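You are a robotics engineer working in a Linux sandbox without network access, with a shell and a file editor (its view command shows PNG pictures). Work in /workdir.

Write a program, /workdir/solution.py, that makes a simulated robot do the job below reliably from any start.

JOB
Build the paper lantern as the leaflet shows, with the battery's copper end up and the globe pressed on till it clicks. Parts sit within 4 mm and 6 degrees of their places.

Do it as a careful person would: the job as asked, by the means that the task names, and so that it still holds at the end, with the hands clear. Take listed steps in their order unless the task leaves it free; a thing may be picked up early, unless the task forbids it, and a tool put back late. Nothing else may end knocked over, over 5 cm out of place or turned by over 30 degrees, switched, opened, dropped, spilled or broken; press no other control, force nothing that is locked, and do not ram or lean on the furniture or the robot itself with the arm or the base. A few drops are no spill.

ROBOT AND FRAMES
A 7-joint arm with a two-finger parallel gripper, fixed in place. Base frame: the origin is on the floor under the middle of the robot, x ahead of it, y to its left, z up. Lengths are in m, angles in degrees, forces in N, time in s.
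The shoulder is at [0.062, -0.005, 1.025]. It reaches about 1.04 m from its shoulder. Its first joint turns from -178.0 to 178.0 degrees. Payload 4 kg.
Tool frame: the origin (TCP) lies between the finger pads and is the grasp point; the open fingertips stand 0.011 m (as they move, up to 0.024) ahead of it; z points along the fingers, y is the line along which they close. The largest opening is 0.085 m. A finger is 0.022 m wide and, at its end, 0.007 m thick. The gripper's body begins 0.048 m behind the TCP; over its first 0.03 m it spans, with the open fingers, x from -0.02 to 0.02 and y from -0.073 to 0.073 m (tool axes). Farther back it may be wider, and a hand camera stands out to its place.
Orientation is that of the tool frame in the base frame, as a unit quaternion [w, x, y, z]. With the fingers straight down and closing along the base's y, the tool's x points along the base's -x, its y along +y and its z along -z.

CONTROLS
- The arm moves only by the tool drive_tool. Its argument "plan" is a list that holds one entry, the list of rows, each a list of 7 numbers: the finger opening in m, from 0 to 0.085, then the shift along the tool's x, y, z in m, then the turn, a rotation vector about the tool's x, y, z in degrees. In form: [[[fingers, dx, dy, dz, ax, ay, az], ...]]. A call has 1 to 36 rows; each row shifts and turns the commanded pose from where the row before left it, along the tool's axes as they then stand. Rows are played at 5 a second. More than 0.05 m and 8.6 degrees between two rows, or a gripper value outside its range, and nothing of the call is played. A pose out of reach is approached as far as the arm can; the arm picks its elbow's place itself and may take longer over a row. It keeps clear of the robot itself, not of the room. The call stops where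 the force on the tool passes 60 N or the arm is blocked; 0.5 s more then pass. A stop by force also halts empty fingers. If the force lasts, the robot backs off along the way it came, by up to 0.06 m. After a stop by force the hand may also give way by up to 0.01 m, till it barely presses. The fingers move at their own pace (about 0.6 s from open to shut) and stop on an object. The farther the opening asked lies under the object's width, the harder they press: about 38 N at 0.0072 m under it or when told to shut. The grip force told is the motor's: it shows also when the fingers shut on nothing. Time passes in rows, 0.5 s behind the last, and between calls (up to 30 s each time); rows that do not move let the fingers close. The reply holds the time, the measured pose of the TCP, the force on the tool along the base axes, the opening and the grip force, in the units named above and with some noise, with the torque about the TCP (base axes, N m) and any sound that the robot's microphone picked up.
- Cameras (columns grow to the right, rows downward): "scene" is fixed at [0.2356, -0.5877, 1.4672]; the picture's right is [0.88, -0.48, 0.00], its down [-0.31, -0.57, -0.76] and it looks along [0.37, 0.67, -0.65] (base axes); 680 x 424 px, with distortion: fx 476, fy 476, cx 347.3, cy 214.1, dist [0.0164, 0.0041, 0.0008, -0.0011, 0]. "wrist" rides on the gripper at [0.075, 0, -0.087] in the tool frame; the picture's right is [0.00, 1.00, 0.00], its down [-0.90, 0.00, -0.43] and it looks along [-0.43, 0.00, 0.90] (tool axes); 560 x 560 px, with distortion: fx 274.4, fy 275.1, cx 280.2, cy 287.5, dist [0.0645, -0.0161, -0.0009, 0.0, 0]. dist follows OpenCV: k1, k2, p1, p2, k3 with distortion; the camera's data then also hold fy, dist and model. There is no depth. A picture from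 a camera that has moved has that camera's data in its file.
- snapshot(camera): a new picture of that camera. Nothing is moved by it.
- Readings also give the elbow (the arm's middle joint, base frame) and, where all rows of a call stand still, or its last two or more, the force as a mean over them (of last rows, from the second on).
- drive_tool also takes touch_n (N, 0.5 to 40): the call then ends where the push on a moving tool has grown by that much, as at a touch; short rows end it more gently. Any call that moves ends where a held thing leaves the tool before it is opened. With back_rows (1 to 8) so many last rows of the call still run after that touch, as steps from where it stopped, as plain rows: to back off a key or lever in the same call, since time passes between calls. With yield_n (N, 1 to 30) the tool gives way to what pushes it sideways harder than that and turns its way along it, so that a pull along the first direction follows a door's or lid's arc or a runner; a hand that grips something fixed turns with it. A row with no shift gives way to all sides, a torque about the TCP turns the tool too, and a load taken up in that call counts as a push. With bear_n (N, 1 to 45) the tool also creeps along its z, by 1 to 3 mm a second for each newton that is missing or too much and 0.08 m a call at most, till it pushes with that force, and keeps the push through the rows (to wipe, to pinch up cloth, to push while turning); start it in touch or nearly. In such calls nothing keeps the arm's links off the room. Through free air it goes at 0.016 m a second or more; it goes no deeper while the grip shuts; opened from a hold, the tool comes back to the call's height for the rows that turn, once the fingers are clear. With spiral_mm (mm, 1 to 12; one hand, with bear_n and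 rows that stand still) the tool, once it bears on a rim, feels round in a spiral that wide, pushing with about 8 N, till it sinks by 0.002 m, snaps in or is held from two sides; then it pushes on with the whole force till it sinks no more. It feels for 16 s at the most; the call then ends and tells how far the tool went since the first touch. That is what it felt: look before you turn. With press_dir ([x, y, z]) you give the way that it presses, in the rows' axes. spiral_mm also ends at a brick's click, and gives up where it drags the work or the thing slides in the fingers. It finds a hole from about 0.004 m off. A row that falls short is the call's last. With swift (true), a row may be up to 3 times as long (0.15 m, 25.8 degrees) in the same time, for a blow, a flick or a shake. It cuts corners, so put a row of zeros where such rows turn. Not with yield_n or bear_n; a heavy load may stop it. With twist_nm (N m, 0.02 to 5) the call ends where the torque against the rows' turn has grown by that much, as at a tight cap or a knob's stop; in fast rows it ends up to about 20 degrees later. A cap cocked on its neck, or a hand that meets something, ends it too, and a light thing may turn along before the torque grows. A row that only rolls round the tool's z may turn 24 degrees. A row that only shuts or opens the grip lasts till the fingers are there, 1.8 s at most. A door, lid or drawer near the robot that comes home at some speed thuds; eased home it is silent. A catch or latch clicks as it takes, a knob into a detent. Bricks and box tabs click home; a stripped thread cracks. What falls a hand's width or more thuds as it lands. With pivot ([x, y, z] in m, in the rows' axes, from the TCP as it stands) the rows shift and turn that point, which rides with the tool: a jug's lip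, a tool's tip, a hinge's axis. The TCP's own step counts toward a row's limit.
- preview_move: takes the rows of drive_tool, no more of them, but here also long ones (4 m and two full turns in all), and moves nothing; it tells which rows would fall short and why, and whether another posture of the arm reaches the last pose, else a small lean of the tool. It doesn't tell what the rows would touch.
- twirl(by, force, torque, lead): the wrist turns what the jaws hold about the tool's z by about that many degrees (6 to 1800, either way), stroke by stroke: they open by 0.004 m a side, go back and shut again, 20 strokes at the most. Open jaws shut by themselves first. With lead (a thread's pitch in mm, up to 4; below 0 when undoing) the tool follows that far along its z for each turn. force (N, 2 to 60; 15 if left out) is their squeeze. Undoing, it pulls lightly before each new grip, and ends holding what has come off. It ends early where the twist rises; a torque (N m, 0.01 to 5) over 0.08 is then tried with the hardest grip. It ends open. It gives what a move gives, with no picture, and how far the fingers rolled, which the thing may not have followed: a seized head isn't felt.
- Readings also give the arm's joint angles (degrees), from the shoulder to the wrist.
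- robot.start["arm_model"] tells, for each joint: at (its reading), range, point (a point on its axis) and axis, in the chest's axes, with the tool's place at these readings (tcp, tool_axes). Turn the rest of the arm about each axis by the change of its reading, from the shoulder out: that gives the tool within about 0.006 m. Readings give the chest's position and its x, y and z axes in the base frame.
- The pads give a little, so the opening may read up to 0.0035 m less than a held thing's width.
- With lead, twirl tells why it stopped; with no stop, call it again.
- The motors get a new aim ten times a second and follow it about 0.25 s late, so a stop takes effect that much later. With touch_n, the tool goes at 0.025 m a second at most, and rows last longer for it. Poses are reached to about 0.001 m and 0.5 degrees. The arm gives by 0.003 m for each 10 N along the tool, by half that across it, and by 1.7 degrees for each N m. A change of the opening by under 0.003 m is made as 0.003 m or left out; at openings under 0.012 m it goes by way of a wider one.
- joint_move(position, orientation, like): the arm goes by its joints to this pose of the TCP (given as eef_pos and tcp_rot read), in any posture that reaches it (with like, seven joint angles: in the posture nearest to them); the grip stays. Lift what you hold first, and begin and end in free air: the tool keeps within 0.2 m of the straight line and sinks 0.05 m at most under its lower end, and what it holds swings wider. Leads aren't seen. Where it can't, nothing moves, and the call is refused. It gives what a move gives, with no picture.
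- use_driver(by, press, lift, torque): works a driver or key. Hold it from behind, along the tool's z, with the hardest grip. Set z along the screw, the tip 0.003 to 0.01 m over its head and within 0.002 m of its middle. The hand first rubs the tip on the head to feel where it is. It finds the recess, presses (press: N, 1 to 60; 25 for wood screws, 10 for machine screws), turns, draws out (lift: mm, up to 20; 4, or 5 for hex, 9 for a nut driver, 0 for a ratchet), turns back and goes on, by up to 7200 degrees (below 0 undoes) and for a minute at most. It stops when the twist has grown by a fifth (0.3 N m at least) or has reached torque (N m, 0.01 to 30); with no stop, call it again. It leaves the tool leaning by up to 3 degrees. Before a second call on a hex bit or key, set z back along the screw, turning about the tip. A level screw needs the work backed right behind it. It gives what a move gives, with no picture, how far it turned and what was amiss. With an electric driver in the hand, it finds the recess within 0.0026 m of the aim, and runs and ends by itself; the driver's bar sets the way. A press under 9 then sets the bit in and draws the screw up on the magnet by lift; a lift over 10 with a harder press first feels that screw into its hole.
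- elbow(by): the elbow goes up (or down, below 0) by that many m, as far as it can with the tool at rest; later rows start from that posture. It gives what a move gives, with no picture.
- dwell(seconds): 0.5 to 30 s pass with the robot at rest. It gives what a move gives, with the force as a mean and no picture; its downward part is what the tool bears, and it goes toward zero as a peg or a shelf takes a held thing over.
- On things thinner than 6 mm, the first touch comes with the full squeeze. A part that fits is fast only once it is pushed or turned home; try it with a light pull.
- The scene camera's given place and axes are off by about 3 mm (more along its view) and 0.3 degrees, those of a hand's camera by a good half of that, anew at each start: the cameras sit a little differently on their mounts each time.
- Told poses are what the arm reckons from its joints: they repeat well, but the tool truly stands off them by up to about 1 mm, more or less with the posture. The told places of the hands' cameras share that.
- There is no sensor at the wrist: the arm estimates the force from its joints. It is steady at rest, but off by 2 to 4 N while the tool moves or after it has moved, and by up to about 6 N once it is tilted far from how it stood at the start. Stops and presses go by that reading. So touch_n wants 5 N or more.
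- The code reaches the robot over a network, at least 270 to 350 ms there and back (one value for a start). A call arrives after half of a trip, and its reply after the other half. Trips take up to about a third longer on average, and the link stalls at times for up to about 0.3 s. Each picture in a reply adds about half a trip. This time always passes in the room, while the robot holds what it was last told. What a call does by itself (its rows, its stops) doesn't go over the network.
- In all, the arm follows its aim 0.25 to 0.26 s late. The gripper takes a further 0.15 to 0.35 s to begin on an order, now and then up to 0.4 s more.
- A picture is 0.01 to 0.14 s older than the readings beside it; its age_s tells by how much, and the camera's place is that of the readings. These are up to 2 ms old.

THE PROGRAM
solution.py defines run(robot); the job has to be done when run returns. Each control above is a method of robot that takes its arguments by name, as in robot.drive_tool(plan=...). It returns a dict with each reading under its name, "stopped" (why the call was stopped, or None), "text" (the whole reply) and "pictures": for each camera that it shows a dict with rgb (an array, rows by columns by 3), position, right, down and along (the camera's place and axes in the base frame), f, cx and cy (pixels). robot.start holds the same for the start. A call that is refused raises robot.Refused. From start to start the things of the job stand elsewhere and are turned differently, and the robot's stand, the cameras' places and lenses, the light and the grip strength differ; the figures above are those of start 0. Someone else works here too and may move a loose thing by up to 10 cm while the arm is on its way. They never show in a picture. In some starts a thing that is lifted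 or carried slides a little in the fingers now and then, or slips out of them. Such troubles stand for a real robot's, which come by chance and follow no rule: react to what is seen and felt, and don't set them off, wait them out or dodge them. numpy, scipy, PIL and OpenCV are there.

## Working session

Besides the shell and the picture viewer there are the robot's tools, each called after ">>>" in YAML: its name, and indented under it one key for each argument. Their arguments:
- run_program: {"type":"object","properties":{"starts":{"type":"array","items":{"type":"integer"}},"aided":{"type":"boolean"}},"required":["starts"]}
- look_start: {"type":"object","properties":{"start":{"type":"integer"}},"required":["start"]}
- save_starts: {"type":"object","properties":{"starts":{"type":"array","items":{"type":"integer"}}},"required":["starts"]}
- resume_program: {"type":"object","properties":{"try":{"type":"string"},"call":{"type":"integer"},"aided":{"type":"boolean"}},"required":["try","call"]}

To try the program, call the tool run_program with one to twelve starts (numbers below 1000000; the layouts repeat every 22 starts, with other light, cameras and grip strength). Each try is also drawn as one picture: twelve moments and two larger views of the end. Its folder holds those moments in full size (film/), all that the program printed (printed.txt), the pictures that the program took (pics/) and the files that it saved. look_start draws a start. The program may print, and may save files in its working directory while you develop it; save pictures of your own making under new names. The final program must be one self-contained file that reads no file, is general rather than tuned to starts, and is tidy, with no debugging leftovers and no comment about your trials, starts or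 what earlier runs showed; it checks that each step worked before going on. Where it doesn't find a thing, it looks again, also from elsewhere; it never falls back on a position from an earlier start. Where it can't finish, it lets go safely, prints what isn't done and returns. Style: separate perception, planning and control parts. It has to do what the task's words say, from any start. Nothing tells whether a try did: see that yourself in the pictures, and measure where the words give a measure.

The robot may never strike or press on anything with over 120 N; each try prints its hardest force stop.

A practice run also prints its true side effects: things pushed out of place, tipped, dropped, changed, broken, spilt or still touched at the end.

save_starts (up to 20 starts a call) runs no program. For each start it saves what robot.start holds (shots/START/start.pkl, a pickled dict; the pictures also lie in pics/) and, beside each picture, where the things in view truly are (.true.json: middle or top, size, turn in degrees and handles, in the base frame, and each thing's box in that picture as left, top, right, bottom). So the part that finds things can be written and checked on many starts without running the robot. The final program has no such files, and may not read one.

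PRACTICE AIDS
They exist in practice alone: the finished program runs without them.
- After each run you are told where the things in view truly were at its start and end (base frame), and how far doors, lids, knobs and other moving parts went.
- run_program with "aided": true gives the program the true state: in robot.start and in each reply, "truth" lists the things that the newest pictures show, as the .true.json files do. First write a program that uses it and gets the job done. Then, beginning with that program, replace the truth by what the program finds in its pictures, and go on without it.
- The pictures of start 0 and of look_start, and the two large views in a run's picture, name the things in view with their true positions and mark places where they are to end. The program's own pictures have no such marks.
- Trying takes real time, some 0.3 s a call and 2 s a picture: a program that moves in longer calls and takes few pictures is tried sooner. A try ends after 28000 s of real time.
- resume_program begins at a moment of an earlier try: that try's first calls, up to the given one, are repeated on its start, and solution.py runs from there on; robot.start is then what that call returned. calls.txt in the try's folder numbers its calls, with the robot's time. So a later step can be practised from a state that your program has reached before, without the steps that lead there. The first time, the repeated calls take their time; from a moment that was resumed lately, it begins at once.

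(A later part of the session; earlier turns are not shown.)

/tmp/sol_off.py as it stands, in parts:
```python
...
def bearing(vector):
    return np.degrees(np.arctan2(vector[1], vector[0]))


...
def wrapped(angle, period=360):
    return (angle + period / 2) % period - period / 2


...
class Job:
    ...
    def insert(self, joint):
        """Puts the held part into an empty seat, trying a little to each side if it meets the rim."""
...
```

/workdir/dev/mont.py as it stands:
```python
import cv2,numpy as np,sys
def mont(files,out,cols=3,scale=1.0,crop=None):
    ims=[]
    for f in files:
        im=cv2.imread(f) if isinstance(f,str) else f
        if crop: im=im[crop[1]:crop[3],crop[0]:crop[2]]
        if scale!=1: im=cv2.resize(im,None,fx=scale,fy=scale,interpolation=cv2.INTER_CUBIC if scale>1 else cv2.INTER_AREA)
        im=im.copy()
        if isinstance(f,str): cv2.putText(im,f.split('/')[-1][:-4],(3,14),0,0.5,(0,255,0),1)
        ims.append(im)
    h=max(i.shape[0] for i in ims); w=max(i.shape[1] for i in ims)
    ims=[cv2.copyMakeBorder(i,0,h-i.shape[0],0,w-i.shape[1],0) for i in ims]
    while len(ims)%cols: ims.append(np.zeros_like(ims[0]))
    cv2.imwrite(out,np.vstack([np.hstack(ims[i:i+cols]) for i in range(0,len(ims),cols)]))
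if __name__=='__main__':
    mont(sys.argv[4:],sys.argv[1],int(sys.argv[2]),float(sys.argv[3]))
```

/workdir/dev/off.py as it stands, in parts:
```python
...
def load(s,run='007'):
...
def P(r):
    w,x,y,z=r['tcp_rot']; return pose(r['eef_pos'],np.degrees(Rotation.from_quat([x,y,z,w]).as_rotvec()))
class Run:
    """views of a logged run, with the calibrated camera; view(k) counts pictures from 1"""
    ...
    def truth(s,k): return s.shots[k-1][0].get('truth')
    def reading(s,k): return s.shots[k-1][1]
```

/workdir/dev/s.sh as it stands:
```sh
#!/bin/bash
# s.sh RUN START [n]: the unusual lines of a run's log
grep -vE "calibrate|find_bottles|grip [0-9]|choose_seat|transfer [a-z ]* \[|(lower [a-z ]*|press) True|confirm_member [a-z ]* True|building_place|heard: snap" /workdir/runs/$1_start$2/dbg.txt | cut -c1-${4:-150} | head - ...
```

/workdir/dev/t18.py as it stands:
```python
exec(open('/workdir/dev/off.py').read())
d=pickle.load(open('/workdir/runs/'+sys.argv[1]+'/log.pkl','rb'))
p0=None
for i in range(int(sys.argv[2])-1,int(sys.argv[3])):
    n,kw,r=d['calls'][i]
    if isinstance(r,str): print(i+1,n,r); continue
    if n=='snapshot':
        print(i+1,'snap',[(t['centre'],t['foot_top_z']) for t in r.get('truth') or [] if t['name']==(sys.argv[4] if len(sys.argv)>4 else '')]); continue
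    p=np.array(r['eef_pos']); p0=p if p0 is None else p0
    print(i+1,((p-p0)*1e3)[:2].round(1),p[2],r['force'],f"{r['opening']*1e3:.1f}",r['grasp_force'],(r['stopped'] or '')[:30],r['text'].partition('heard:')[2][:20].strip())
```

>>> run_program:
  starts: [23,24,25,26,27,28]
  aided: true

```text
start 23: the program ran to its end; ended at 893 s after 416 calls; force stops 0; side effects: none; picture: runs/017_start23/film.png
truly, at the start (base frame, m): lantern base middle [0.681, 0.0, 0.753], turned -90.0 degrees; lamp holder middle [0.554, -0.195, 0.765], turned -16.0 degrees; battery middle [0.526, 0.021, 0.765], turned -16.0 degrees; grooved post middle [0.457, 0.256, 0.821], turned 98.0 degrees; paper panel middle [0.665, 0.278, 0.811], turned -3.0 degrees; grooved post middle [0.463, 0.213, 0.821], turned -172.0 degrees; paper panel middle [0.663, 0.241, 0.811], turned -3.0 degrees; grooved post middle [0.469, 0.169, 0.821], turned 98.0 degrees; paper panel middle [0.661, 0.19, 0.811], turned -3.0 degrees; grooved post middle [0.475, 0.125, 0.821], turned -172.0 degrees; paper panel middle [0.659, 0.146, 0.811], turned -3.0 degrees; top frame middle [0.712, -0.301, 0.75], turned 7.0 degrees; lantern lid middle [0.479, -0.322, 0.755], turned -173.0 degrees; lamp globe middle [0.49, -0.066, 0.763], turned -38.0 degrees; post stand middle [0.466, 0.191, 0.754], turned -82.0 degrees; panel stand middle [0.662, 0.215, 0.753], turned -93.0 degrees
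truly, at the end (base frame, m): lantern base middle [0.625, 0.001, 0.753], turned -90.0 degrees; grooved post middle [0.68, -0.054, 0.823], turned 90.0 degrees; paper panel middle [0.571, 0.001, 0.831], turned 90.0 degrees; grooved post middle [0.57, 0.056, 0.823], turned -90.0 degrees; paper panel middle [0.626, -0.054, 0.831], turned 0.0 degrees; grooved post middle [0.57, -0.054, 0.823], turned 0.0 degrees; top frame middle [0.626, 0.002, 0.899], turned 180.0 degrees; lantern lid middle [0.627, 0.002, 0.921], turned -179.0 degrees; post stand middle [0.466, 0.191, 0.754], turned -83.0 degrees; panel stand middle [0.662, 0.216, 0.753], turned -92.0 degrees; lantern leaflet middle [0.955, -0.081, 0.873], turned -93.0 degrees
The lantern is built.

start 24: the program ran to its end; ended at 888 s after 414 calls; force stops 0; side effects: none; picture: runs/017_start24/film.png
truly, at the start (base frame, m): lantern base middle [0.685, -0.054, 0.753], turned -143.0 degrees; lamp holder middle [0.528, -0.192, 0.765], turned 167.0 degrees; battery middle [0.505, -0.078, 0.765], turned 59.0 degrees; grooved post middle [0.454, 0.261, 0.821], turned 92.0 degrees; paper panel middle [0.582, 0.261, 0.811], turned 10.0 degrees; grooved post middle [0.456, 0.217, 0.821], turned -178.0 degrees; paper panel middle [0.589, 0.224, 0.811], turned 10.0 degrees; grooved post middle [0.458, 0.173, 0.821], turned 92.0 degrees; paper panel middle [0.597, 0.174, 0.811], turned 10.0 degrees; grooved post middle [0.46, 0.129, 0.821], turned -178.0 degrees; paper panel middle [0.604, 0.131, 0.811], turned 10.0 degrees; top frame middle [0.72, -0.298, 0.75], turned -117.0 degrees; lantern lid middle [0.5, -0.312, 0.755], turned 21.0 degrees; lamp globe middle [0.485, 0.037, 0.763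], turned 166.0 degrees; panel stand middle [0.593, 0.199, 0.753], turned -80.0 degrees; post stand middle [0.457, 0.195, 0.754], turned -88.0 degrees
truly, at the end (base frame, m): lantern base middle [0.618, -0.055, 0.753], turned -143.0 degrees; grooved post middle [0.629, 0.022, 0.823], turned -143.0 degrees; grooved post middle [0.695, -0.066, 0.823], turned 127.0 degrees; paper panel middle [0.662, -0.021, 0.831], turned -53.0 degrees; paper panel middle [0.586, -0.01, 0.831], turned 37.0 degrees; grooved post middle [0.541, -0.043, 0.823], turned -53.0 degrees; top frame middle [0.619, -0.055, 0.899], turned 127.0 degrees; lantern lid middle [0.619, -0.054, 0.917], turned 37.0 degrees; panel stand middle [0.593, 0.199, 0.753], turned -80.0 degrees; post stand middle [0.457, 0.195, 0.754], turned -88.0 degrees; lantern leaflet middle [0.953, 0.019, 0.873], turned -91.0 degrees; pink conditioner bottle middle [0.48, -0.445, 0.798], turned -96.0 degrees
The lantern is built.

start 25: the program ran to its end; ended at 1197 s after 565 calls; force stops 0; side effects: none; picture: runs/017_start25/film.png
truly, at the start (base frame, m): lantern base middle [0.741, 0.011, 0.753], turned 165.0 degrees; lamp holder middle [0.56, 0.107, 0.765], turned 136.0 degrees; battery middle [0.592, -0.115, 0.765], turned -160.0 degrees; grooved post middle [0.597, 0.321, 0.821], turned 99.0 degrees; paper panel middle [0.734, 0.328, 0.811], turned -3.0 degrees; grooved post middle [0.604, 0.277, 0.821], turned -171.0 degrees; paper panel middle [0.732, 0.29, 0.811], turned -3.0 degrees; grooved post middle [0.611, 0.234, 0.821], turned 99.0 degrees; paper panel middle [0.73, 0.24, 0.811], turned -3.0 degrees; grooved post middle [0.618, 0.19, 0.821], turned -171.0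 degrees; paper panel middle [0.727, 0.196, 0.811], turned -3.0 degrees; top frame middle [0.712, -0.265, 0.75], turned -15.0 degrees; lantern lid middle [0.539, -0.257, 0.755], turned 173.0 degrees; lamp globe middle [0.578, 0.026, 0.763], turned 55.0 degrees; post stand middle [0.608, 0.255, 0.754], turned -81.0 degrees
truly, at the end (base frame, m): lantern base middle [0.741, 0.012, 0.753], turned 165.0 degrees; lamp holder middle [0.742, 0.011, 0.773], turned -16.0 degrees; battery middle [0.554, -0.071, 0.753], turned -120.0 degrees; grooved post middle [0.597, 0.321, 0.821], turned 99.0 degrees; paper panel middle [0.734, 0.328, 0.811], turned -3.0 degrees; grooved post middle [0.604, 0.277, 0.821], turned -171.0 degrees; paper panel middle [0.732, 0.29, 0.811], turned -3.0 degrees; grooved post middle [0.611, 0.234, 0.821], turned 99.0 degrees; paper panel middle [0.73, 0.24, 0.811], turned -3.0 degrees; grooved post middle [0.618, 0.19, 0.821], turned -171.0 degrees; paper panel middle [0.727, 0.196, 0.811], turned -3.0 degrees; top frame middle [0.712, -0.265, 0.75], turned -15.0 degrees; lantern lid middle [0.539, -0.257, 0.755], turned 173.0 degrees; lamp globe middle [0.578, 0.026, 0.763], turned 55.0 degrees; post stand middle [0.608, 0.255, 0.754], turned -81.0 degrees
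Not finished, since the battery is not to be found. Not in place: battery, globe, post, post, post, post, panel, panel, panel, panel, top frame, lid.

start 26: the program ran to its end; ended at 413 s after 159 calls; force stops 0; side effects: none; picture: runs/017_start26/film.png
truly, at the start (base frame, m): lantern base middle [0.601, 0.1, 0.753], turned -92.0 degrees; lamp holder middle [0.428, 0.179, 0.765], turned -102.0 degrees; battery middle [0.484, 0.115, 0.765], turned 145.0 degrees; grooved post middle [0.415, 0.378, 0.821], turned 82.0 degrees; paper panel middle [0.542, 0.381, 0.811], turned -3.0 degrees; grooved post middle [0.409, 0.334, 0.821], turned 172.0 degrees; paper panel middle [0.54, 0.343, 0.811], turned -3.0 degrees; grooved post middle [0.403, 0.29, 0.821], turned 82.0 degrees; paper panel middle [0.537, 0.293, 0.811], turned -3.0 degrees; grooved post middle [0.397, 0.247, 0.821], turned 172.0 degrees; paper panel middle [0.534, 0.249, 0.811], turned -3.0 degrees; top frame middle [0.595, -0.081, 0.75], turned 92.0 degrees; lantern lid middle [0.431, -0.136, 0.755], turned 99.0 degrees; lamp globe middle [0.408, 0.023, 0.763], turned 153.0 degrees; pink conditioner bottle middle [0.43, -0.345, 0.798], turned -96.0 degrees; blue shampoo bottle middle [0.515, -0.39, 0.798], turned -85.0 degrees
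truly, at the end (base frame, m): lantern base middle [0.601, 0.1, 0.753], turned -92.0 degrees; lamp holder middle [0.419, 0.128, 0.76], turned 66.0 degrees; battery middle [0.484, 0.115, 0.765], turned 145.0 degrees; grooved post middle [0.415, 0.378, 0.821], turned 82.0 degrees; paper panel middle [0.542, 0.381, 0.811], turned -3.0 degrees; grooved post middle [0.409, 0.334, 0.821], turned 172.0 degrees; paper panel middle [0.54, 0.343, 0.811], turned -3.0 degrees; grooved post middle [0.403, 0.29, 0.821], turned 82.0 degrees; paper panel middle [0.537, 0.293, 0.811], turned -3.0 degrees; grooved post middle [0.397, 0.247, 0.821], turned 172.0 degrees; paper panel middle [0.534, 0.249, 0.811], turned -3.0 degrees; top frame middle [0.595, -0.081, 0.75], turned 92.0 degrees; lantern lid middle [0.431, -0.136, 0.755], turned 99.0 degrees; lamp globe middle [0.408, 0.023, 0.763], turned 153.0 degrees; post stand middle [0.406, 0.312, 0.754], turned -98.0 degrees; panel stand middle [0.538, 0.318, 0.753], turned -93.0 degrees
Not finished, since the holder is not to be found. Not in place: holder, battery, globe, post, post, post, post, panel, panel, panel, panel, top frame, lid.

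start 27: the program ran to its end; ended at 824 s after 382 calls; force stops 0; side effects: none; picture: runs/017_start27/film.png
truly, at the start (base frame, m): lantern base middle [0.698, 0.193, 0.753], turned -15.0 degrees; lamp holder middle [0.743, 0.03, 0.765], turned -143.0 degrees; battery middle [0.569, 0.273, 0.765], turned 48.0 degrees; grooved post middle [0.455, 0.425, 0.821], turned 106.0 degrees; paper panel middle [0.642, 0.472, 0.811], turned -7.0 degrees; grooved post middle [0.467, 0.383, 0.821], turned -164.0 degrees; paper panel middle [0.637, 0.435, 0.811], turned -7.0 degrees; grooved post middle [0.48, 0.34, 0.821], turned 106.0 degrees; paper panel middle [0.631, 0.385, 0.811], turned -7.0 degrees; grooved post middle [0.492, 0.298, 0.821], turned -164.0 degrees; paper panel middle [0.625, 0.342, 0.811], turned -7.0 degrees; top frame middle [0.739, -0.119, 0.75], turned -172.0 degrees; lantern lid middle [0.565, -0.05, 0.755], turned 89.0 degrees; lamp globe middle [0.543, 0.125, 0.763], turned -28.0 degrees; pink conditioner bottle middle [0.48, -0.245, 0.798], turned -96.0 degrees; blue shampoo bottle middle [0.565, -0.29, 0.798], turned -85.0 degrees
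truly, at the end (base frame, m): lantern base middle [0.602, 0.156, 0.753], turned -15.0 degrees; grooved post middle [0.535, 0.117, 0.823], turned -15.0 degrees; paper panel middle [0.549, 0.17, 0.831], turned 75.0 degrees; grooved post middle [0.564, 0.223, 0.823], turned -105.0 degrees; paper panel middle [0.617, 0.209, 0.831], turned -15.0 degrees; grooved post middle [0.67, 0.195, 0.823], turned 165.0 degrees; top frame middle [0.602, 0.157, 0.899], turned 75.0 degrees; lantern lid middle [0.603, 0.157, 0.917], turned 74.0 degrees; post stand middle [0.473, 0.362, 0.754], turned -74.0 degrees; panel stand middle [0.634, 0.41, 0.753], turned -97.0 degrees; lantern leaflet middle [0.963, 0.202, 0.873], turned -84.0 degrees; pink conditioner bottle middle [0.48, -0.245, 0.798], turned -96.0 degrees
The lantern is built.

start 28: the program ran to its end; ended at 845 s after 400 calls; force stops 0; side effects: none; picture: runs/017_start28/film.png
truly, at the start (base frame, m): lantern base middle [0.703, -0.061, 0.753], turned 76.0 degrees; lamp holder middle [0.787, 0.086, 0.765], turned -106.0 degrees; battery middle [0.514, -0.031, 0.765], turned 64.0 degrees; grooved post middle [0.535, 0.25, 0.821], turned 77.0 degrees; paper panel middle [0.661, 0.271, 0.811], turned 6.0 degrees; grooved post middle [0.525, 0.207, 0.821], turned 167.0 degrees; paper panel middle [0.665, 0.233, 0.811], turned 6.0 degrees; grooved post middle [0.515, 0.164, 0.821], turned 77.0 degrees; paper panel middle [0.67, 0.183, 0.811], turned 6.0 degrees; grooved post middle [0.506, 0.121, 0.821], turned 167.0 degrees; paper panel middle [0.674, 0.14, 0.811], turned 6.0 degrees; top frame middle [0.718, -0.327, 0.75], turned -142.0 degrees; lantern lid middle [0.52, -0.142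, 0.755], turned 179.0 degrees; lamp globe middle [0.55, 0.04, 0.763], turned -15.0 degrees; pink conditioner bottle middle [0.53, -0.445, 0.798], turned -96.0 degrees; green body soap bottle middle [0.525, -0.54, 0.798], turned -82.0 degrees
truly, at the end (base frame, m): lantern base middle [0.626, 0.006, 0.753], turned 64.0 degrees; grooved post middle [0.6, 0.079, 0.823], turned -116.0 degrees; grooved post middle [0.699, 0.031, 0.823], turned 154.0 degrees; paper panel middle [0.651, 0.055, 0.831], turned -26.0 degrees; grooved post middle [0.552, -0.02, 0.823], turned -26.0 degrees; paper panel middle [0.576, 0.029, 0.831], turned 64.0 degrees; top frame middle [0.626, 0.005, 0.899], turned 154.0 degrees; lantern lid middle [0.626, 0.005, 0.917], turned 155.0 degrees; post stand middle [0.521, 0.186, 0.754], turned -102.0 degrees; panel stand middle [0.667, 0.208, 0.753], turned -84.0 degrees; lantern leaflet middle [0.991, -0.107, 0.873], turned -96.0 degrees
The lantern is built.
```

```bash
cd /workdir && for s in 23 24 25 26 27 28; do echo "== $s"; dev/s.sh 017 $s 22 125 | grep -v search; done; grep -n "lid" runs/017_start23/dbg.txt | cut -c1-150
```

```text
== 23
[26 t94 p12] fit_resting holder 0.01 moved -0.1 0.0 0.0 -0.0 -0.0 -0.0 
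[26 t94 p12] TROUBLE the holder is no longer where it was
[38 t118 p18] fit_resting holder -0.00 moved 0.1 -0.0 -0.0 -0.0 0.0 0.0 
[102 t258 p37] fit_held globe 0.70 by 0.6 -0.0 0.9 -2.5 0.1 0.0 SLID 
[108 t269 p38] fit_resting globe 0.63 moved -1.5 -1.3 0.0 -0.0 0.0 -0.0 
[171 t402 p55] fit_held post 0.63 by -0.2 -0.3 1.8 -0.0 -0.1 0.0 SLID 
[198 t456 p62] fit_held post 0.71 by -0.0 -0.3 1.8 0.0 0.0 -0.0 SLID 
[240 t538 p73] fit_standing post 0.47 moved -0.0 -0.5 0.0 -0.0 0.0 0.1 
[272 t600 p81] fit_held panel 0.55 by -0.1 -0.0 -4.8 0.0 -0.0 -0.0 SLID 
[272 t600 p81] confirm_member post False 0.36 -0.0 0.1 0.0 -0.1 -0.0 -0.0 
[274 t603 p82] fit_held panel 0.48 by -0.0 -0.0 -0.0 0.0 -0.0 -0.0 
[274 t603 p82] confirm_member post False 0.34 -0.1 -0.0 0.0 0.0 -0.1 0.1 
[274 t603 p82] confirm_member post False 0.37 -0.0 0.1 0.0 -0.1 -0.0 -0.0 
[286 t630 p83] jump [  0.5  47.2   1.6  41.   -1.5  92.5 -89.7] 
[291 t639 p85] fit_standing panel 0.65 moved 0.5 1.1 0.0 0.6 0.0 0.2 
[337 t740 p94] fit_held panel 0.57 by 0.0 -0.3 5.4 0.0 0.0 0.0 SLID 
[363 t795 p101] fit_held top frame 0.72 by -0.5 -0.0 6.0 -0.0 -0.3 0.0 SLID 
[363 t795 p101] confirm_member post False 0.00 -0.0 -0.1 0.0 0.0 -0.0 -0.0 
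[363 t795 p101] confirm_member post False 0.30 -0.0 -0.1 0.0 0.1 0.0 0.0 
[363 t795 p101] confirm_member post False 0.00 -0.0 0.1 -0.0 -0.1 -0.0 0.0 
[387 t838 p108] fit_held lid 0.38 by 0.0 0.3 3.6 0.0 0.0 -0.1 SLID 
== 24
[72 t168 p24] transfer globe NONE 
[86 t202 p29] fit_held globe 0.66 by -0.0 -0.0 0.0 1.2 -0.0 -0.1 SLID 
[109 t259 p36] jump [   9.2   43.7    2.7   67.5   42.1   93.7 -122.1] 
[143 t328 p46] fit_held globe 0.71 by 0.0 0.1 0.0 0.3 -0.1 0.0 SLID 
[174 t397 p52] jump [  4.6   9.8  -0.8 103.4 -10.   62.2  67.1] 
[226 t502 p65] jump [ 40.7  13.8   0.6  97.6   9.9  63.9 -65.6] 
[244 t537 p70] lower post False at 0.9 0.2 -17.6 0.2 0.4 0.4 F [-1.2  1.3  5.8] 
[260 t568 p74] fit_standing post 0.47 moved -0.6 -0.5 0.0 -0.0 -0.0 0.0 
[378 t818 p100] confirm_member post False 0.00 -0.0 -0.0 0.0 0.0 -0.0 -0.0 
[378 t818 p100] confirm_member post False 0.07 -0.0 0.1 -0.0 -0.1 -0.0 0.0 
[378 t818 p100] confirm_member post False 0.00 0.0 -0.0 0.0 0.0 0.0 -0.0 
[414 t888 p110] end 551 {'base': 0.52, 'holder': 0.77, 'heldholder': 0.62, 'battery': 0.74, 'heldbattery': 0.58, 'globe': 0.7
== 25
[39 t110 p16] lower holder False at -0.4 0.0 -17.8 -0.0 0.2 0.3 F [1.1 0.5 4.5] 
[44 t119 p17] lower holder False at 0.6 0.3 -18.2 0.2 0.3 -0.3 F [-0.2  2.4  7.1] 
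[49 t128 p18] lower holder False at -0.2 0.3 -17.9 -0.0 0.2 0.2 F [0.3 1.8 4.9] 
[54 t137 p19] lower holder False at 0.8 0.4 -18.1 -0.0 0.2 0.2 F [-1.6  2.1  4.9] 
[59 t146 p20] lower holder False at 0.5 0.2 -18.3 0.1 0.0 0.1 F [-1.2  2.2  1.9] 
[64 t155 p21] lower holder False at -0.0 0.1 -18.3 -0.1 0.2 -0.3 F [-0.9  3.4  5.8] 
[69 t164 p22] lower holder False at -0.1 -0.0 -17.8 0.0 -0.0 -0.2 F [-0.7  3.5  4.4] 
[74 t173 p23] lower holder False at 0.9 0.4 -18.3 0.1 0.1 0.1 F [-2.3  2.1  6.5] 
[79 t183 p24] lower holder False at 0.3 -0.0 -18.3 0.0 0.0 0.1 F [0.8 1.4 5.9] 
[84 t192 p25] lower holder False at 0.3 0.6 -18.2 0.1 0.2 -0.4 F [0.3 1.5 6.6] 
[89 t201 p26] lower holder False at 0.3 0.5 -18.2 -0.2 0.1 -0.1 F [-0.1  2.6  4.8] 
[94 t210 p27] lower holder False at 0.8 1.0 -18.2 0.0 -0.0 -0.1 F [-1.   1.1  6.3] 
[99 t219 p28] lower holder False at 0.5 0.6 -18.3 -0.0 0.2 -0.3 F [-1.1  3.7  4.7] 
[104 t229 p29] lower holder False at 0.5 0.3 -18.3 0.0 -0.0 -0.0 F [-1.7  2.1  7.1] 
[109 t238 p30] lower holder False at 0.4 0.4 -18.3 -0.1 -0.1 0.4 F [-1.   1.   5.4] 
[114 t247 p31] lower holder False at 0.6 -0.5 -18.4 0.1 0.1 0.2 F [-1.2  1.3  7.9] 
[121 t259 p33] lower holder False at 0.5 0.5 -18.4 0.1 -0.2 0.2 F [-1.5  0.7  7. ] 
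[122 t261 p33] TROUBLE the holder does not go in
[155 t336 p46] fit_held holder 0.58 by -0.2 0.1 5.3 0.0 0.0 -0.2 SLID 
[162 t349 p48] lower holder False at 1.2 0.1 -18.4 0.2 0.2 0.3 F [-1.9  2.2  4.6] 
[167 t358 p49] lower holder False at 0.9 0.0 -18.2 0.0 0.5 0.2 F [1.6 2.5 4.8] 
[172 t367 p50] lower holder False at 0.2 0.3 -18.4 -0.1 0.4 -0.0 F [1.6 1.9 6.4] 
== 26
[34 t107 p14]    stop: stopped in row 4: the held thing left the tool; the commanded pose is now the measured one z 0.8848 st
[34 t107 p14] TROUBLE the holder is not in the fingers
[58 t161 p26] TROUBLE the holder is not to be found
[82 t217 p38] TROUBLE the holder is not to be found
[86 t230 p39] jump [ 43.   18.2  -1.7  71.7   4.6  81.1 -25. ] 
[108 t277 p50] TROUBLE the holder is not to be found
[132 t338 p62] TROUBLE the holder is not to be found
[138 t356 p64] jump [24.3 19.3 -1.3 80.8 -4.  58.2 11.2] 
[158 t405 p74] TROUBLE the holder is not to be found
[159 t413 p74] end 333 {'base': 0.76, 'holder': 0.74, 'heldholder': 0.73, 'panel stand': 0.62, 'post stand': 0.69, 'top frame
== 27
[82 t202 p28] fit_held globe 0.61 by 0.4 -0.0 -0.7 0.0 1.2 0.0 SLID 
[84 t212 p29] fit_held globe 0.73 by 0.7 0.0 -0.1 -0.1 -1.0 -0.0 SLID 
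[93 t232 p30] jump [   6.5   62.7    2.    42.1   51.6  113.1 -120.7] 
[108 t267 p34] jump [ 15.8  36.3   0.   62.8  -0.1  80.8 -30.6] 
[118 t283 p38] fit_held globe 0.61 by 0.3 -0.0 0.1 -0.1 -0.9 -0.0 SLID 
[120 t289 p39] fit_held globe 0.71 by 0.6 -0.0 -0.1 0.1 -1.0 0.0 SLID 
[171 t391 p51] fit_standing post 0.47 moved -0.1 -0.1 0.0 0.0 -0.0 0.0 
[197 t442 p58] fit_standing post 0.49 moved -0.1 0.1 0.0 -0.0 -0.0 0.0 
[279 t610 p77] lower panel False at 0.6 -0.5 -131.9 0.6 -0.1 0.3 F [ 1.8 -0.8  3.3] 
[302 t658 p82] confirm_member post False 0.27 0.0 0.1 -0.0 -0.0 0.0 -0.0 
[323 t705 p86] confirm_member post False 0.20 0.0 0.1 -0.0 -0.0 0.0 -0.0 
[346 t756 p92] confirm_member post False 0.00 0.1 0.0 -0.0 -0.0 0.1 0.0 
[346 t756 p92] confirm_member post False 0.00 0.0 0.1 -0.0 -0.0 0.0 -0.0 
[382 t823 p102] end 533 {'base': 0.56, 'holder': 0.78, 'heldholder': 0.68, 'battery': 0.51, 'heldbattery': 0.57, 'globe': 0.6
== 28
[17 t40 p7] jump [  -9.    44.9   -0.4   48.4   -7.2   80.5 -130.4] 
[23 t56 p9] jump [-9.5 44.9 -0.9 48.6 -7.4 80.3 49.5] 
[86 t200 p28] fit_held globe 0.61 by 0.0 0.0 0.0 -3.6 0.0 0.1 SLID 
[98 t234 p30] jump [  -4.7   57.1    2.4   54.6   49.7  108.9 -127.2] 
[114 t270 p34] jump [  0.4  36.3  -1.   62.7   0.8  80.4 -42.7] 
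[124 t287 p38] fit_held globe 0.68 by 0.7 0.0 0.0 -1.0 -1.1 0.0 SLID 
[148 t338 p41]    stop: stopped in row 4: the held thing left the tool; the commanded pose is now the measured one z 0.8799 s
[148 t338 p41] TROUBLE the arm did not get to where it was going
[167 t382 p49] jump [ 2.9 15.3 -1.3 96.1 -8.9 64.1 64.2] 
[192 t430 p56] fit_standing post 0.42 moved 0.0 -0.5 -0.0 0.0 -0.0 0.0 
[244 t529 p70] fit_standing post 0.48 moved -0.0 -1.3 0.0 -0.0 0.0 0.0 
[271 t580 p75] jump [   9.    34.     1.8   65.4   -0.9   80.6 -122.8] 
[364 t779 p96] confirm_member post False 0.00 0.0 -0.1 -0.0 0.1 0.0 -0.0 
[364 t779 p96] confirm_member post False 0.00 0.1 -0.0 0.0 0.0 0.0 -0.0 
[400 t844 p106] end 542 {'base': 0.56, 'holder': 0.8, 'heldholder': 0.64, 'battery': 0.76, 'heldbattery': 0.61, 'globe': 0.64
96:[374 t814 p103] transfer lid [0.48, -0.321, 0.778] head 37 tilt 0 
99:[387 t838 p108] fit_held lid 0.38 by 0.0 0.3 3.6 0.0 0.0 -0.1 SLID 
100:[389 t841 p109] fit_held lid 0.39 by 0.0 -0.0 0.0 0.0 0.0 -0.0 
101:[392 t847 p109] lower lid False at 0.7 -0.1 -5.0 -0.6 0.3 -0.1 F [-0.3 -0.1  2.8] 
102:[394 t850 p110] fit_held lid 0.40 by 0.0 -0.0 0.0 0.0 0.0 -0.0 
103:[397 t857 p110] lower lid False at 0.3 0.1 -5.5 -0.1 0.3 0.1 F [-0.5  0.6  2.7] 
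104:[399 t859 p111] fit_held lid 0.37 by -0.0 -0.0 0.0 0.0 0.0 0.0 
105:[402 t866 p111] lower lid False at -0.2 0.0 -4.9 -0.1 0.3 -0.4 F [0.8 0.6 2.7] 
106:[404 t868 p112] fit_held lid 0.35 by -0.0 -0.0 -0.0 0.0 0.0 -0.1 
107:[408 t877 p112] lower lid True at 0.4 0.5 -0.3 -0.1 0.3 0.2 F [ 1.3 -0.8  5.9] (5s)
108:[412 t882 p113] confirm_member lid True 0.62 0.0 -0.0 0.0 -0.0 0.0 0.2 
110:[416 t893 p115] confirm_member lid True 0.51 0.2 0.1 0.0 -0.0 0.0 -0.1 
111:[416 t893 p115] end 574 {'base': 0.57, 'holder': -0.0, 'panel stand': 0.64, 'post stand': 0.56, 'top frame': 0.7, 'lid': 0.71, 'globe': 0.51, 'bat
```

```bash
cd /workdir && grep -E "left the tool|TROUBLE|search|transfer|choose|grip" runs/017_start25/dbg.txt | cut -c1-140 | head -24; sed -n '/^\[13[0-9] /,/^\[150/p' runs/017_start28/dbg.txt | cut -c1-140 | tail -5; python3 dev/t18.py 017_start28 145 149 | cut -c1-150; python3 dev/t18.py 017_start26 30 34 'lamp holder'; python3 - <<'E'
import pickle
d=pickle.load(open('/workdir/runs/017_start26/log.pkl','rb')); print(d['calls'][33][2]['text'][:600]); print([t for t in d['calls'][35][2]['truth'] if 'holder' in t['name']])
d=pickle.load(open('/workdir/runs/017_start23/log.pkl','rb')); 
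for i in (383,384,385,386,388,411,415):
    if d['calls'][i][0]=='snapshot': print(i+1,d['calls'][i-1][2]['eef_pos'],[(t['centre'],t['tilt'],t['foot_top_z']) for t in d['calls'][i][2]['truth'] if 'lid' in t['name']])
E
python3 dev/mont.py /tmp/m.png 4 0.7 runs/017_start23/ov_107_heldlid.jpg runs/017_start23/ov_108_heldlid.jpg runs/017_start23/ov_113_memberlid.jpg runs/017_start23/ov_115_memberlid.jpg runs/017_start25/ov_014_heldholder.jpg runs/017_start25/ov_016_heldholder.jpg runs/017_start25/ov_016_base.jpg runs/017_start23/ov_081_heldpanel.jpg
```

```text
[21 t55 p10] transfer holder [0.56, 0.107, 0.787] head 92 tilt 0 
[30 t92 p13] grip 38.4 
[32 t94 p14] choose_seat [0.741, 0.012, 0.795] head 30 tilt 0 
[122 t261 p33] TROUBLE the holder does not go in
[134 t286 p39] choose_seat [0.56, 0.11, 0.787] head 91 tilt 0 
[142 t312 p41] transfer holder [0.561, 0.11, 0.787] head 90 tilt 0 
[151 t328 p44] grip 37.2 
[153 t330 p45] choose_seat [0.741, 0.012, 0.795] head 30 tilt 0 
[245 t500 p65] TROUBLE the holder does not go in
[257 t524 p71] choose_seat [0.56, 0.11, 0.792] head 90 tilt 0 
[265 t552 p73] transfer holder [0.562, 0.109, 0.787] head 90 tilt 0 
[274 t568 p76] grip 37.2 
[276 t570 p77] choose_seat [0.741, 0.012, 0.795] head 30 tilt 0 
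[364 t735 p95] TROUBLE the holder does not go in
[376 t760 p101] choose_seat [0.56, 0.11, 0.787] head 91 tilt 0 
[384 t787 p103] transfer holder [0.56, 0.11, 0.787] head 90 tilt 0 
[389 t796 p105] TROUBLE the holder is no longer where it was
[403 t824 p111] search holder 0.63 [0.538, 0.175, 0.765] lean 0 
[403 t824 p111] transfer holder [0.538, 0.175, 0.787] head 158 tilt 0 
[412 t851 p114] grip 38.1 
[414 t853 p115] choose_seat [0.742, 0.012, 0.795] head 15 tilt 0 
[428 t883 p118] transfer battery [0.593, -0.115, 0.801] head 0 tilt 0 
[437 t900 p121] grip 25.2 
[439 t902 p122] choose_seat [0.741, 0.012, 0.827] head 105 tilt 0 
[392 t830 p103] lower lid True at 0.2 0.2 0.8 0.2 -0.0 -0.2 F [0.8 0.  4. ] (5s)
[396 t835 p104] confirm_member lid True 0.82 0.1 -0.0 -0.1 0.0 0.0 0.2 
[400 t844 p106] confirm_member top frame True 0.77 0.1 -0.1 -0.1 0.0 0.0 -0.1 
[400 t844 p106] confirm_member lid True 0.80 0.0 0.0 -0.1 -0.0 0.0 0.7 
[400 t844 p106] end 542 {'base': 0.56, 'holder': 0.8, 'heldholder': 0.64, 'battery': 0.76, 'heldbattery': 0.61, 'globe': 0.64, 'heldglobe': 
145 [0. 0.] 0.8768 [-3.3, -0.5, 14.7] 20.7 1.8  
146 [-0.1 -0.7] 0.8762 [-4.3, 0.0, 18.1] 20.7 1.9  
147 [ 0.  -0.9] 0.8755 [-4.6, -1.4, 21.5] 22.4 3.6  snap
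148 [-1.8 -0.9] 0.8799 [-0.8, -1.1, 1.4] 20.4 0.0 stopped in row 4: the held thi 
149 [-195.1  325.4] 1.1208 [0.3, -2.9, 0.4] 20.4 0.1  
30 snap [([0.428, 0.179, 0.765], [0.74, 0.791])]
31 [0. 0.] 0.786 [0.7, 0.2, -0.1] 38.0 26.0  
32 [ 0.  -0.1] 0.8157 [-1.4, -0.8, -1.6] 38.0 25.6  
33 snap [([0.427, 0.179, 0.795], [0.77, 0.821])]
34 [ 0.3 -0.2] 0.8848 [-0.3, -0.6, -2.4] 14.0 2.0 stopped in row 4: the held thi 
t: 107.3
eef_pos: [0.4274, 0.1791, 0.8848]
tcp_rot: [0.001, 0.813, -0.583, -0.002]
force: [-0.3, -0.6, -2.4]
moment: [0.14, 0.02, -0.01]
opening: 0.014
grasp_force: 2.0
joint angles: [36.3, 25.1, 14.5, 107.9, -8.3, 48.2, -88.8]
elbow: [0.2081, 0.102, 1.4051]
joints allow a turn about the tool's z of: [140.0, -340.0]
chest position: [0.0002, 0.0, 1.0248]
chest axes: [[1.0, 0.0, 0.0], [0.0, 1.0, 0.0], [0.0, 0.0, 1.0]]
stopped in row 4: the held thing left the tool; the commanded pose is now the measured one
[{'name': 'lamp holder', 'centre': [0.419, 0.128, 0.76], 'size': [0.04, 0.04, 0.051], 'yaw': 66.0, 'tilt': 90, 'foot_top_z': [0.74, 0.78]}]
385 [0.479, -0.3203, 0.8078] [([0.479, -0.321, 0.785], 0, [0.769, 0.8])]
387 [0.6233, 0.0041, 0.9636] [([0.626, 0.004, 0.94], 2, [0.922, 0.958])]
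389 [0.625, 0.0022, 0.9664] [([0.627, 0.003, 0.943], 3, [0.925, 0.962])]
412 [0.6238, 0.0024, 0.9834] [([0.627, 0.002, 0.921], 4, [0.902, 0.941])]
416 [0.5939, -0.0358, 1.0286] [([0.627, 0.002, 0.921], 4, [0.902, 0.941])]
```

View /tmp/m.png

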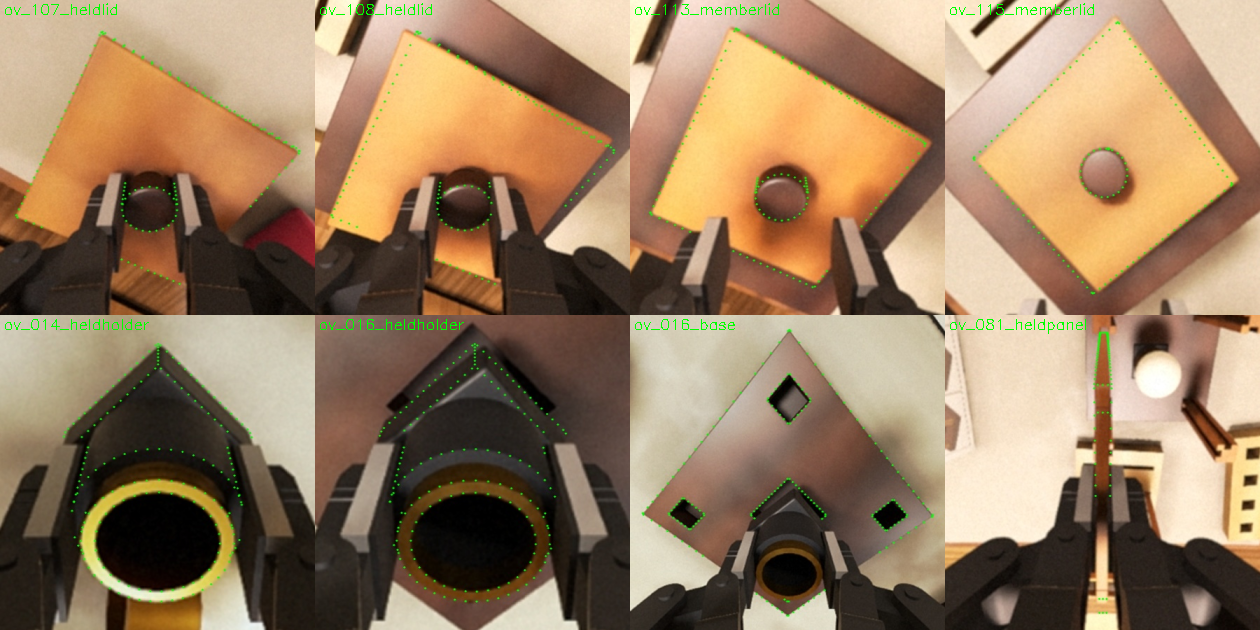

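```bash
cd /workdir && sed -n '/^\[439/,$p' runs/017_start25/dbg.txt | grep -v find_b | cut -c1-150 | head -8;  python3 dev/t18.py 017_start25 437 443 'battery'; python3 - <<'E'
import sys; sys.path.insert(0,'/workdir/dev')
exec(open('/workdir/dev/off.py').read())
for run,name,ks in (('017_start25','lamp holder',(13,14,15,16,17,30,44,45,46,47,76,77,78,79,114,115,116,117)),('017_start23','lantern lid',(106,107,108,109,110))):
    R=Run(run)
    for k in ks:
        t=[t for t in R.truth(k) if t['name']==name]; r=R.reading(k)
        if t: print(k,f"t{r['t']:.0f} o{r['opening']*1e3:.1f} yaw {wrapped(t[0]['yaw']-bearing(P(r)[:,1]),90):.1f} tilt {t[0]['tilt']} dz {(t[0]['centre'][2]-r['eef_pos'][2])*1e3:.0f}",end=' | ')
    print()
d=pickle.load(open('/workdir/runs/013_start25/log.pkl','rb'))
for run in ('012_start22','012_start23','013_start23','013_start25','013_start26','011_start22','010_start22'):
    d=pickle.load(open(f'/workdir/runs/{run}/log.pkl','rb'))
    for i,c in enumerate(d['calls']):
        if c[0]=='drive_tool' and not isinstance(c[2],str) and 'left the tool' in c[2]['text']: print(run,i+1,[(x[2]['t'],x[2]['eef_pos'],x[2]['opening']) for x in d['calls'][i-3:i+1] if x[0]!='snapshot'])
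E
```

```text
[439 t902 p122] choose_seat [0.741, 0.012, 0.827] head 105 tilt 0 
[440 t906 p122]    stop: stopped in row 12: the held thing left the tool; the commanded pose is now the measured one z 0.977 heard: thud stopped in ro
[440 t906 p122] TROUBLE the battery is not in the fingers
[452 t929 p128] search battery 0.29 [1.002, 0.238, 0.764] lean 0 
[464 t960 p134] search battery 0.27 [0.967, 0.245, 0.764] lean 0 
[464 t960 p134] TROUBLE the battery is not to be found
[468 t971 p135] jump [ 43.1  18.9  -1.5  71.    4.8  81.4 -25.2] 
[478 t988 p140] search battery 0.27 [1.002, 0.238, 0.764] lean 0 
437 [0. 0.] 0.8011 [1.1, 2.7, 0.9] 25.2 43.4  
438 [-0.2  0.5] 0.8312 [0.7, 2.0, -1.7] 25.2 42.9  
439 snap [([0.592, -0.116, 0.795], [0.77, 0.82])]
440 [27.8 25.8] 0.977 [1.8, 2.2, 2.0] 0.0 34.5 stopped in row 12: the held th thud
stopped in row
441 [-161.7  446.1] 1.1187 [0.3, 3.0, 0.9] 0.0 34.1  
442 snap [([0.554, -0.071, 0.753], [0.736, 0.77])]
443 [-32.3 375. ] 1.0797 [1.5, 3.2, -0.8] 0.0 34.9  
13 t89 o53.1 yaw 43.9 tilt 0 dz -21 | 14 t94 o38.4 yaw 43.9 tilt 0 dz -22 | 15 t99 o38.4 yaw 44.5 tilt 1 dz -21 | 16 t103 o37.5 yaw 38.8 tilt 0 dz -21 | 17 t112 o37.5 yaw 38.8 tilt 1 dz -22 | 30 t231 o37.5 yaw 37.9 tilt 0 dz -22 | 44 t325 o53.1 yaw 38.2 tilt 0 dz -22 | 45 t330 o37.2 yaw 38.2 tilt 0 dz -22 | 46 t336 o37.2 yaw 35.9 tilt 1 dz -26 | 47 t340 o37.2 yaw 36.2 tilt 1 dz -26 | 76 t565 o53.1 yaw 36.0 tilt 0 dz -22 | 77 t570 o37.2 yaw 36.4 tilt 0 dz -22 | 78 t576 o37.2 yaw 36.4 tilt 0 dz -21 | 79 t579 o37.2 yaw 35.9 tilt 0 dz -21 | 114 t848 o53.1 yaw -30.9 tilt 0 dz -22 | 115 t853 o38.1 yaw -30.9 tilt 0 dz -22 | 116 t861 o38.1 yaw -30.2 tilt 0 dz -21 | 117 t864 o38.1 yaw -30.8 tilt 0 dz -21 | 
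106 t828 o38.2 yaw -30.1 tilt 0 dz -23 | 107 t832 o23.8 yaw -30.0 tilt 0 dz -23 | 108 t838 o23.8 yaw -27.1 tilt 2 dz -24 | 109 t841 o23.8 yaw -27.5 tilt 3 dz -23 | 110 t850 o23.8 yaw -27.5 tilt 2 dz -23 | 
013_start23 367 [(785.3, [0.6634, 0.2452, 0.8798], 0.0187), (786.9, [0.6634, 0.2452, 0.8798], 0.0047), (788.6, [0.6627, 0.2454, 0.9104], 0.0)]Traceback (most recent call last):
  File "<stdin>", line 11, in <module>
FileNotFoundError: [Errno 2] No such file or directory: '/workdir/runs/011_start22/log.pkl'
```

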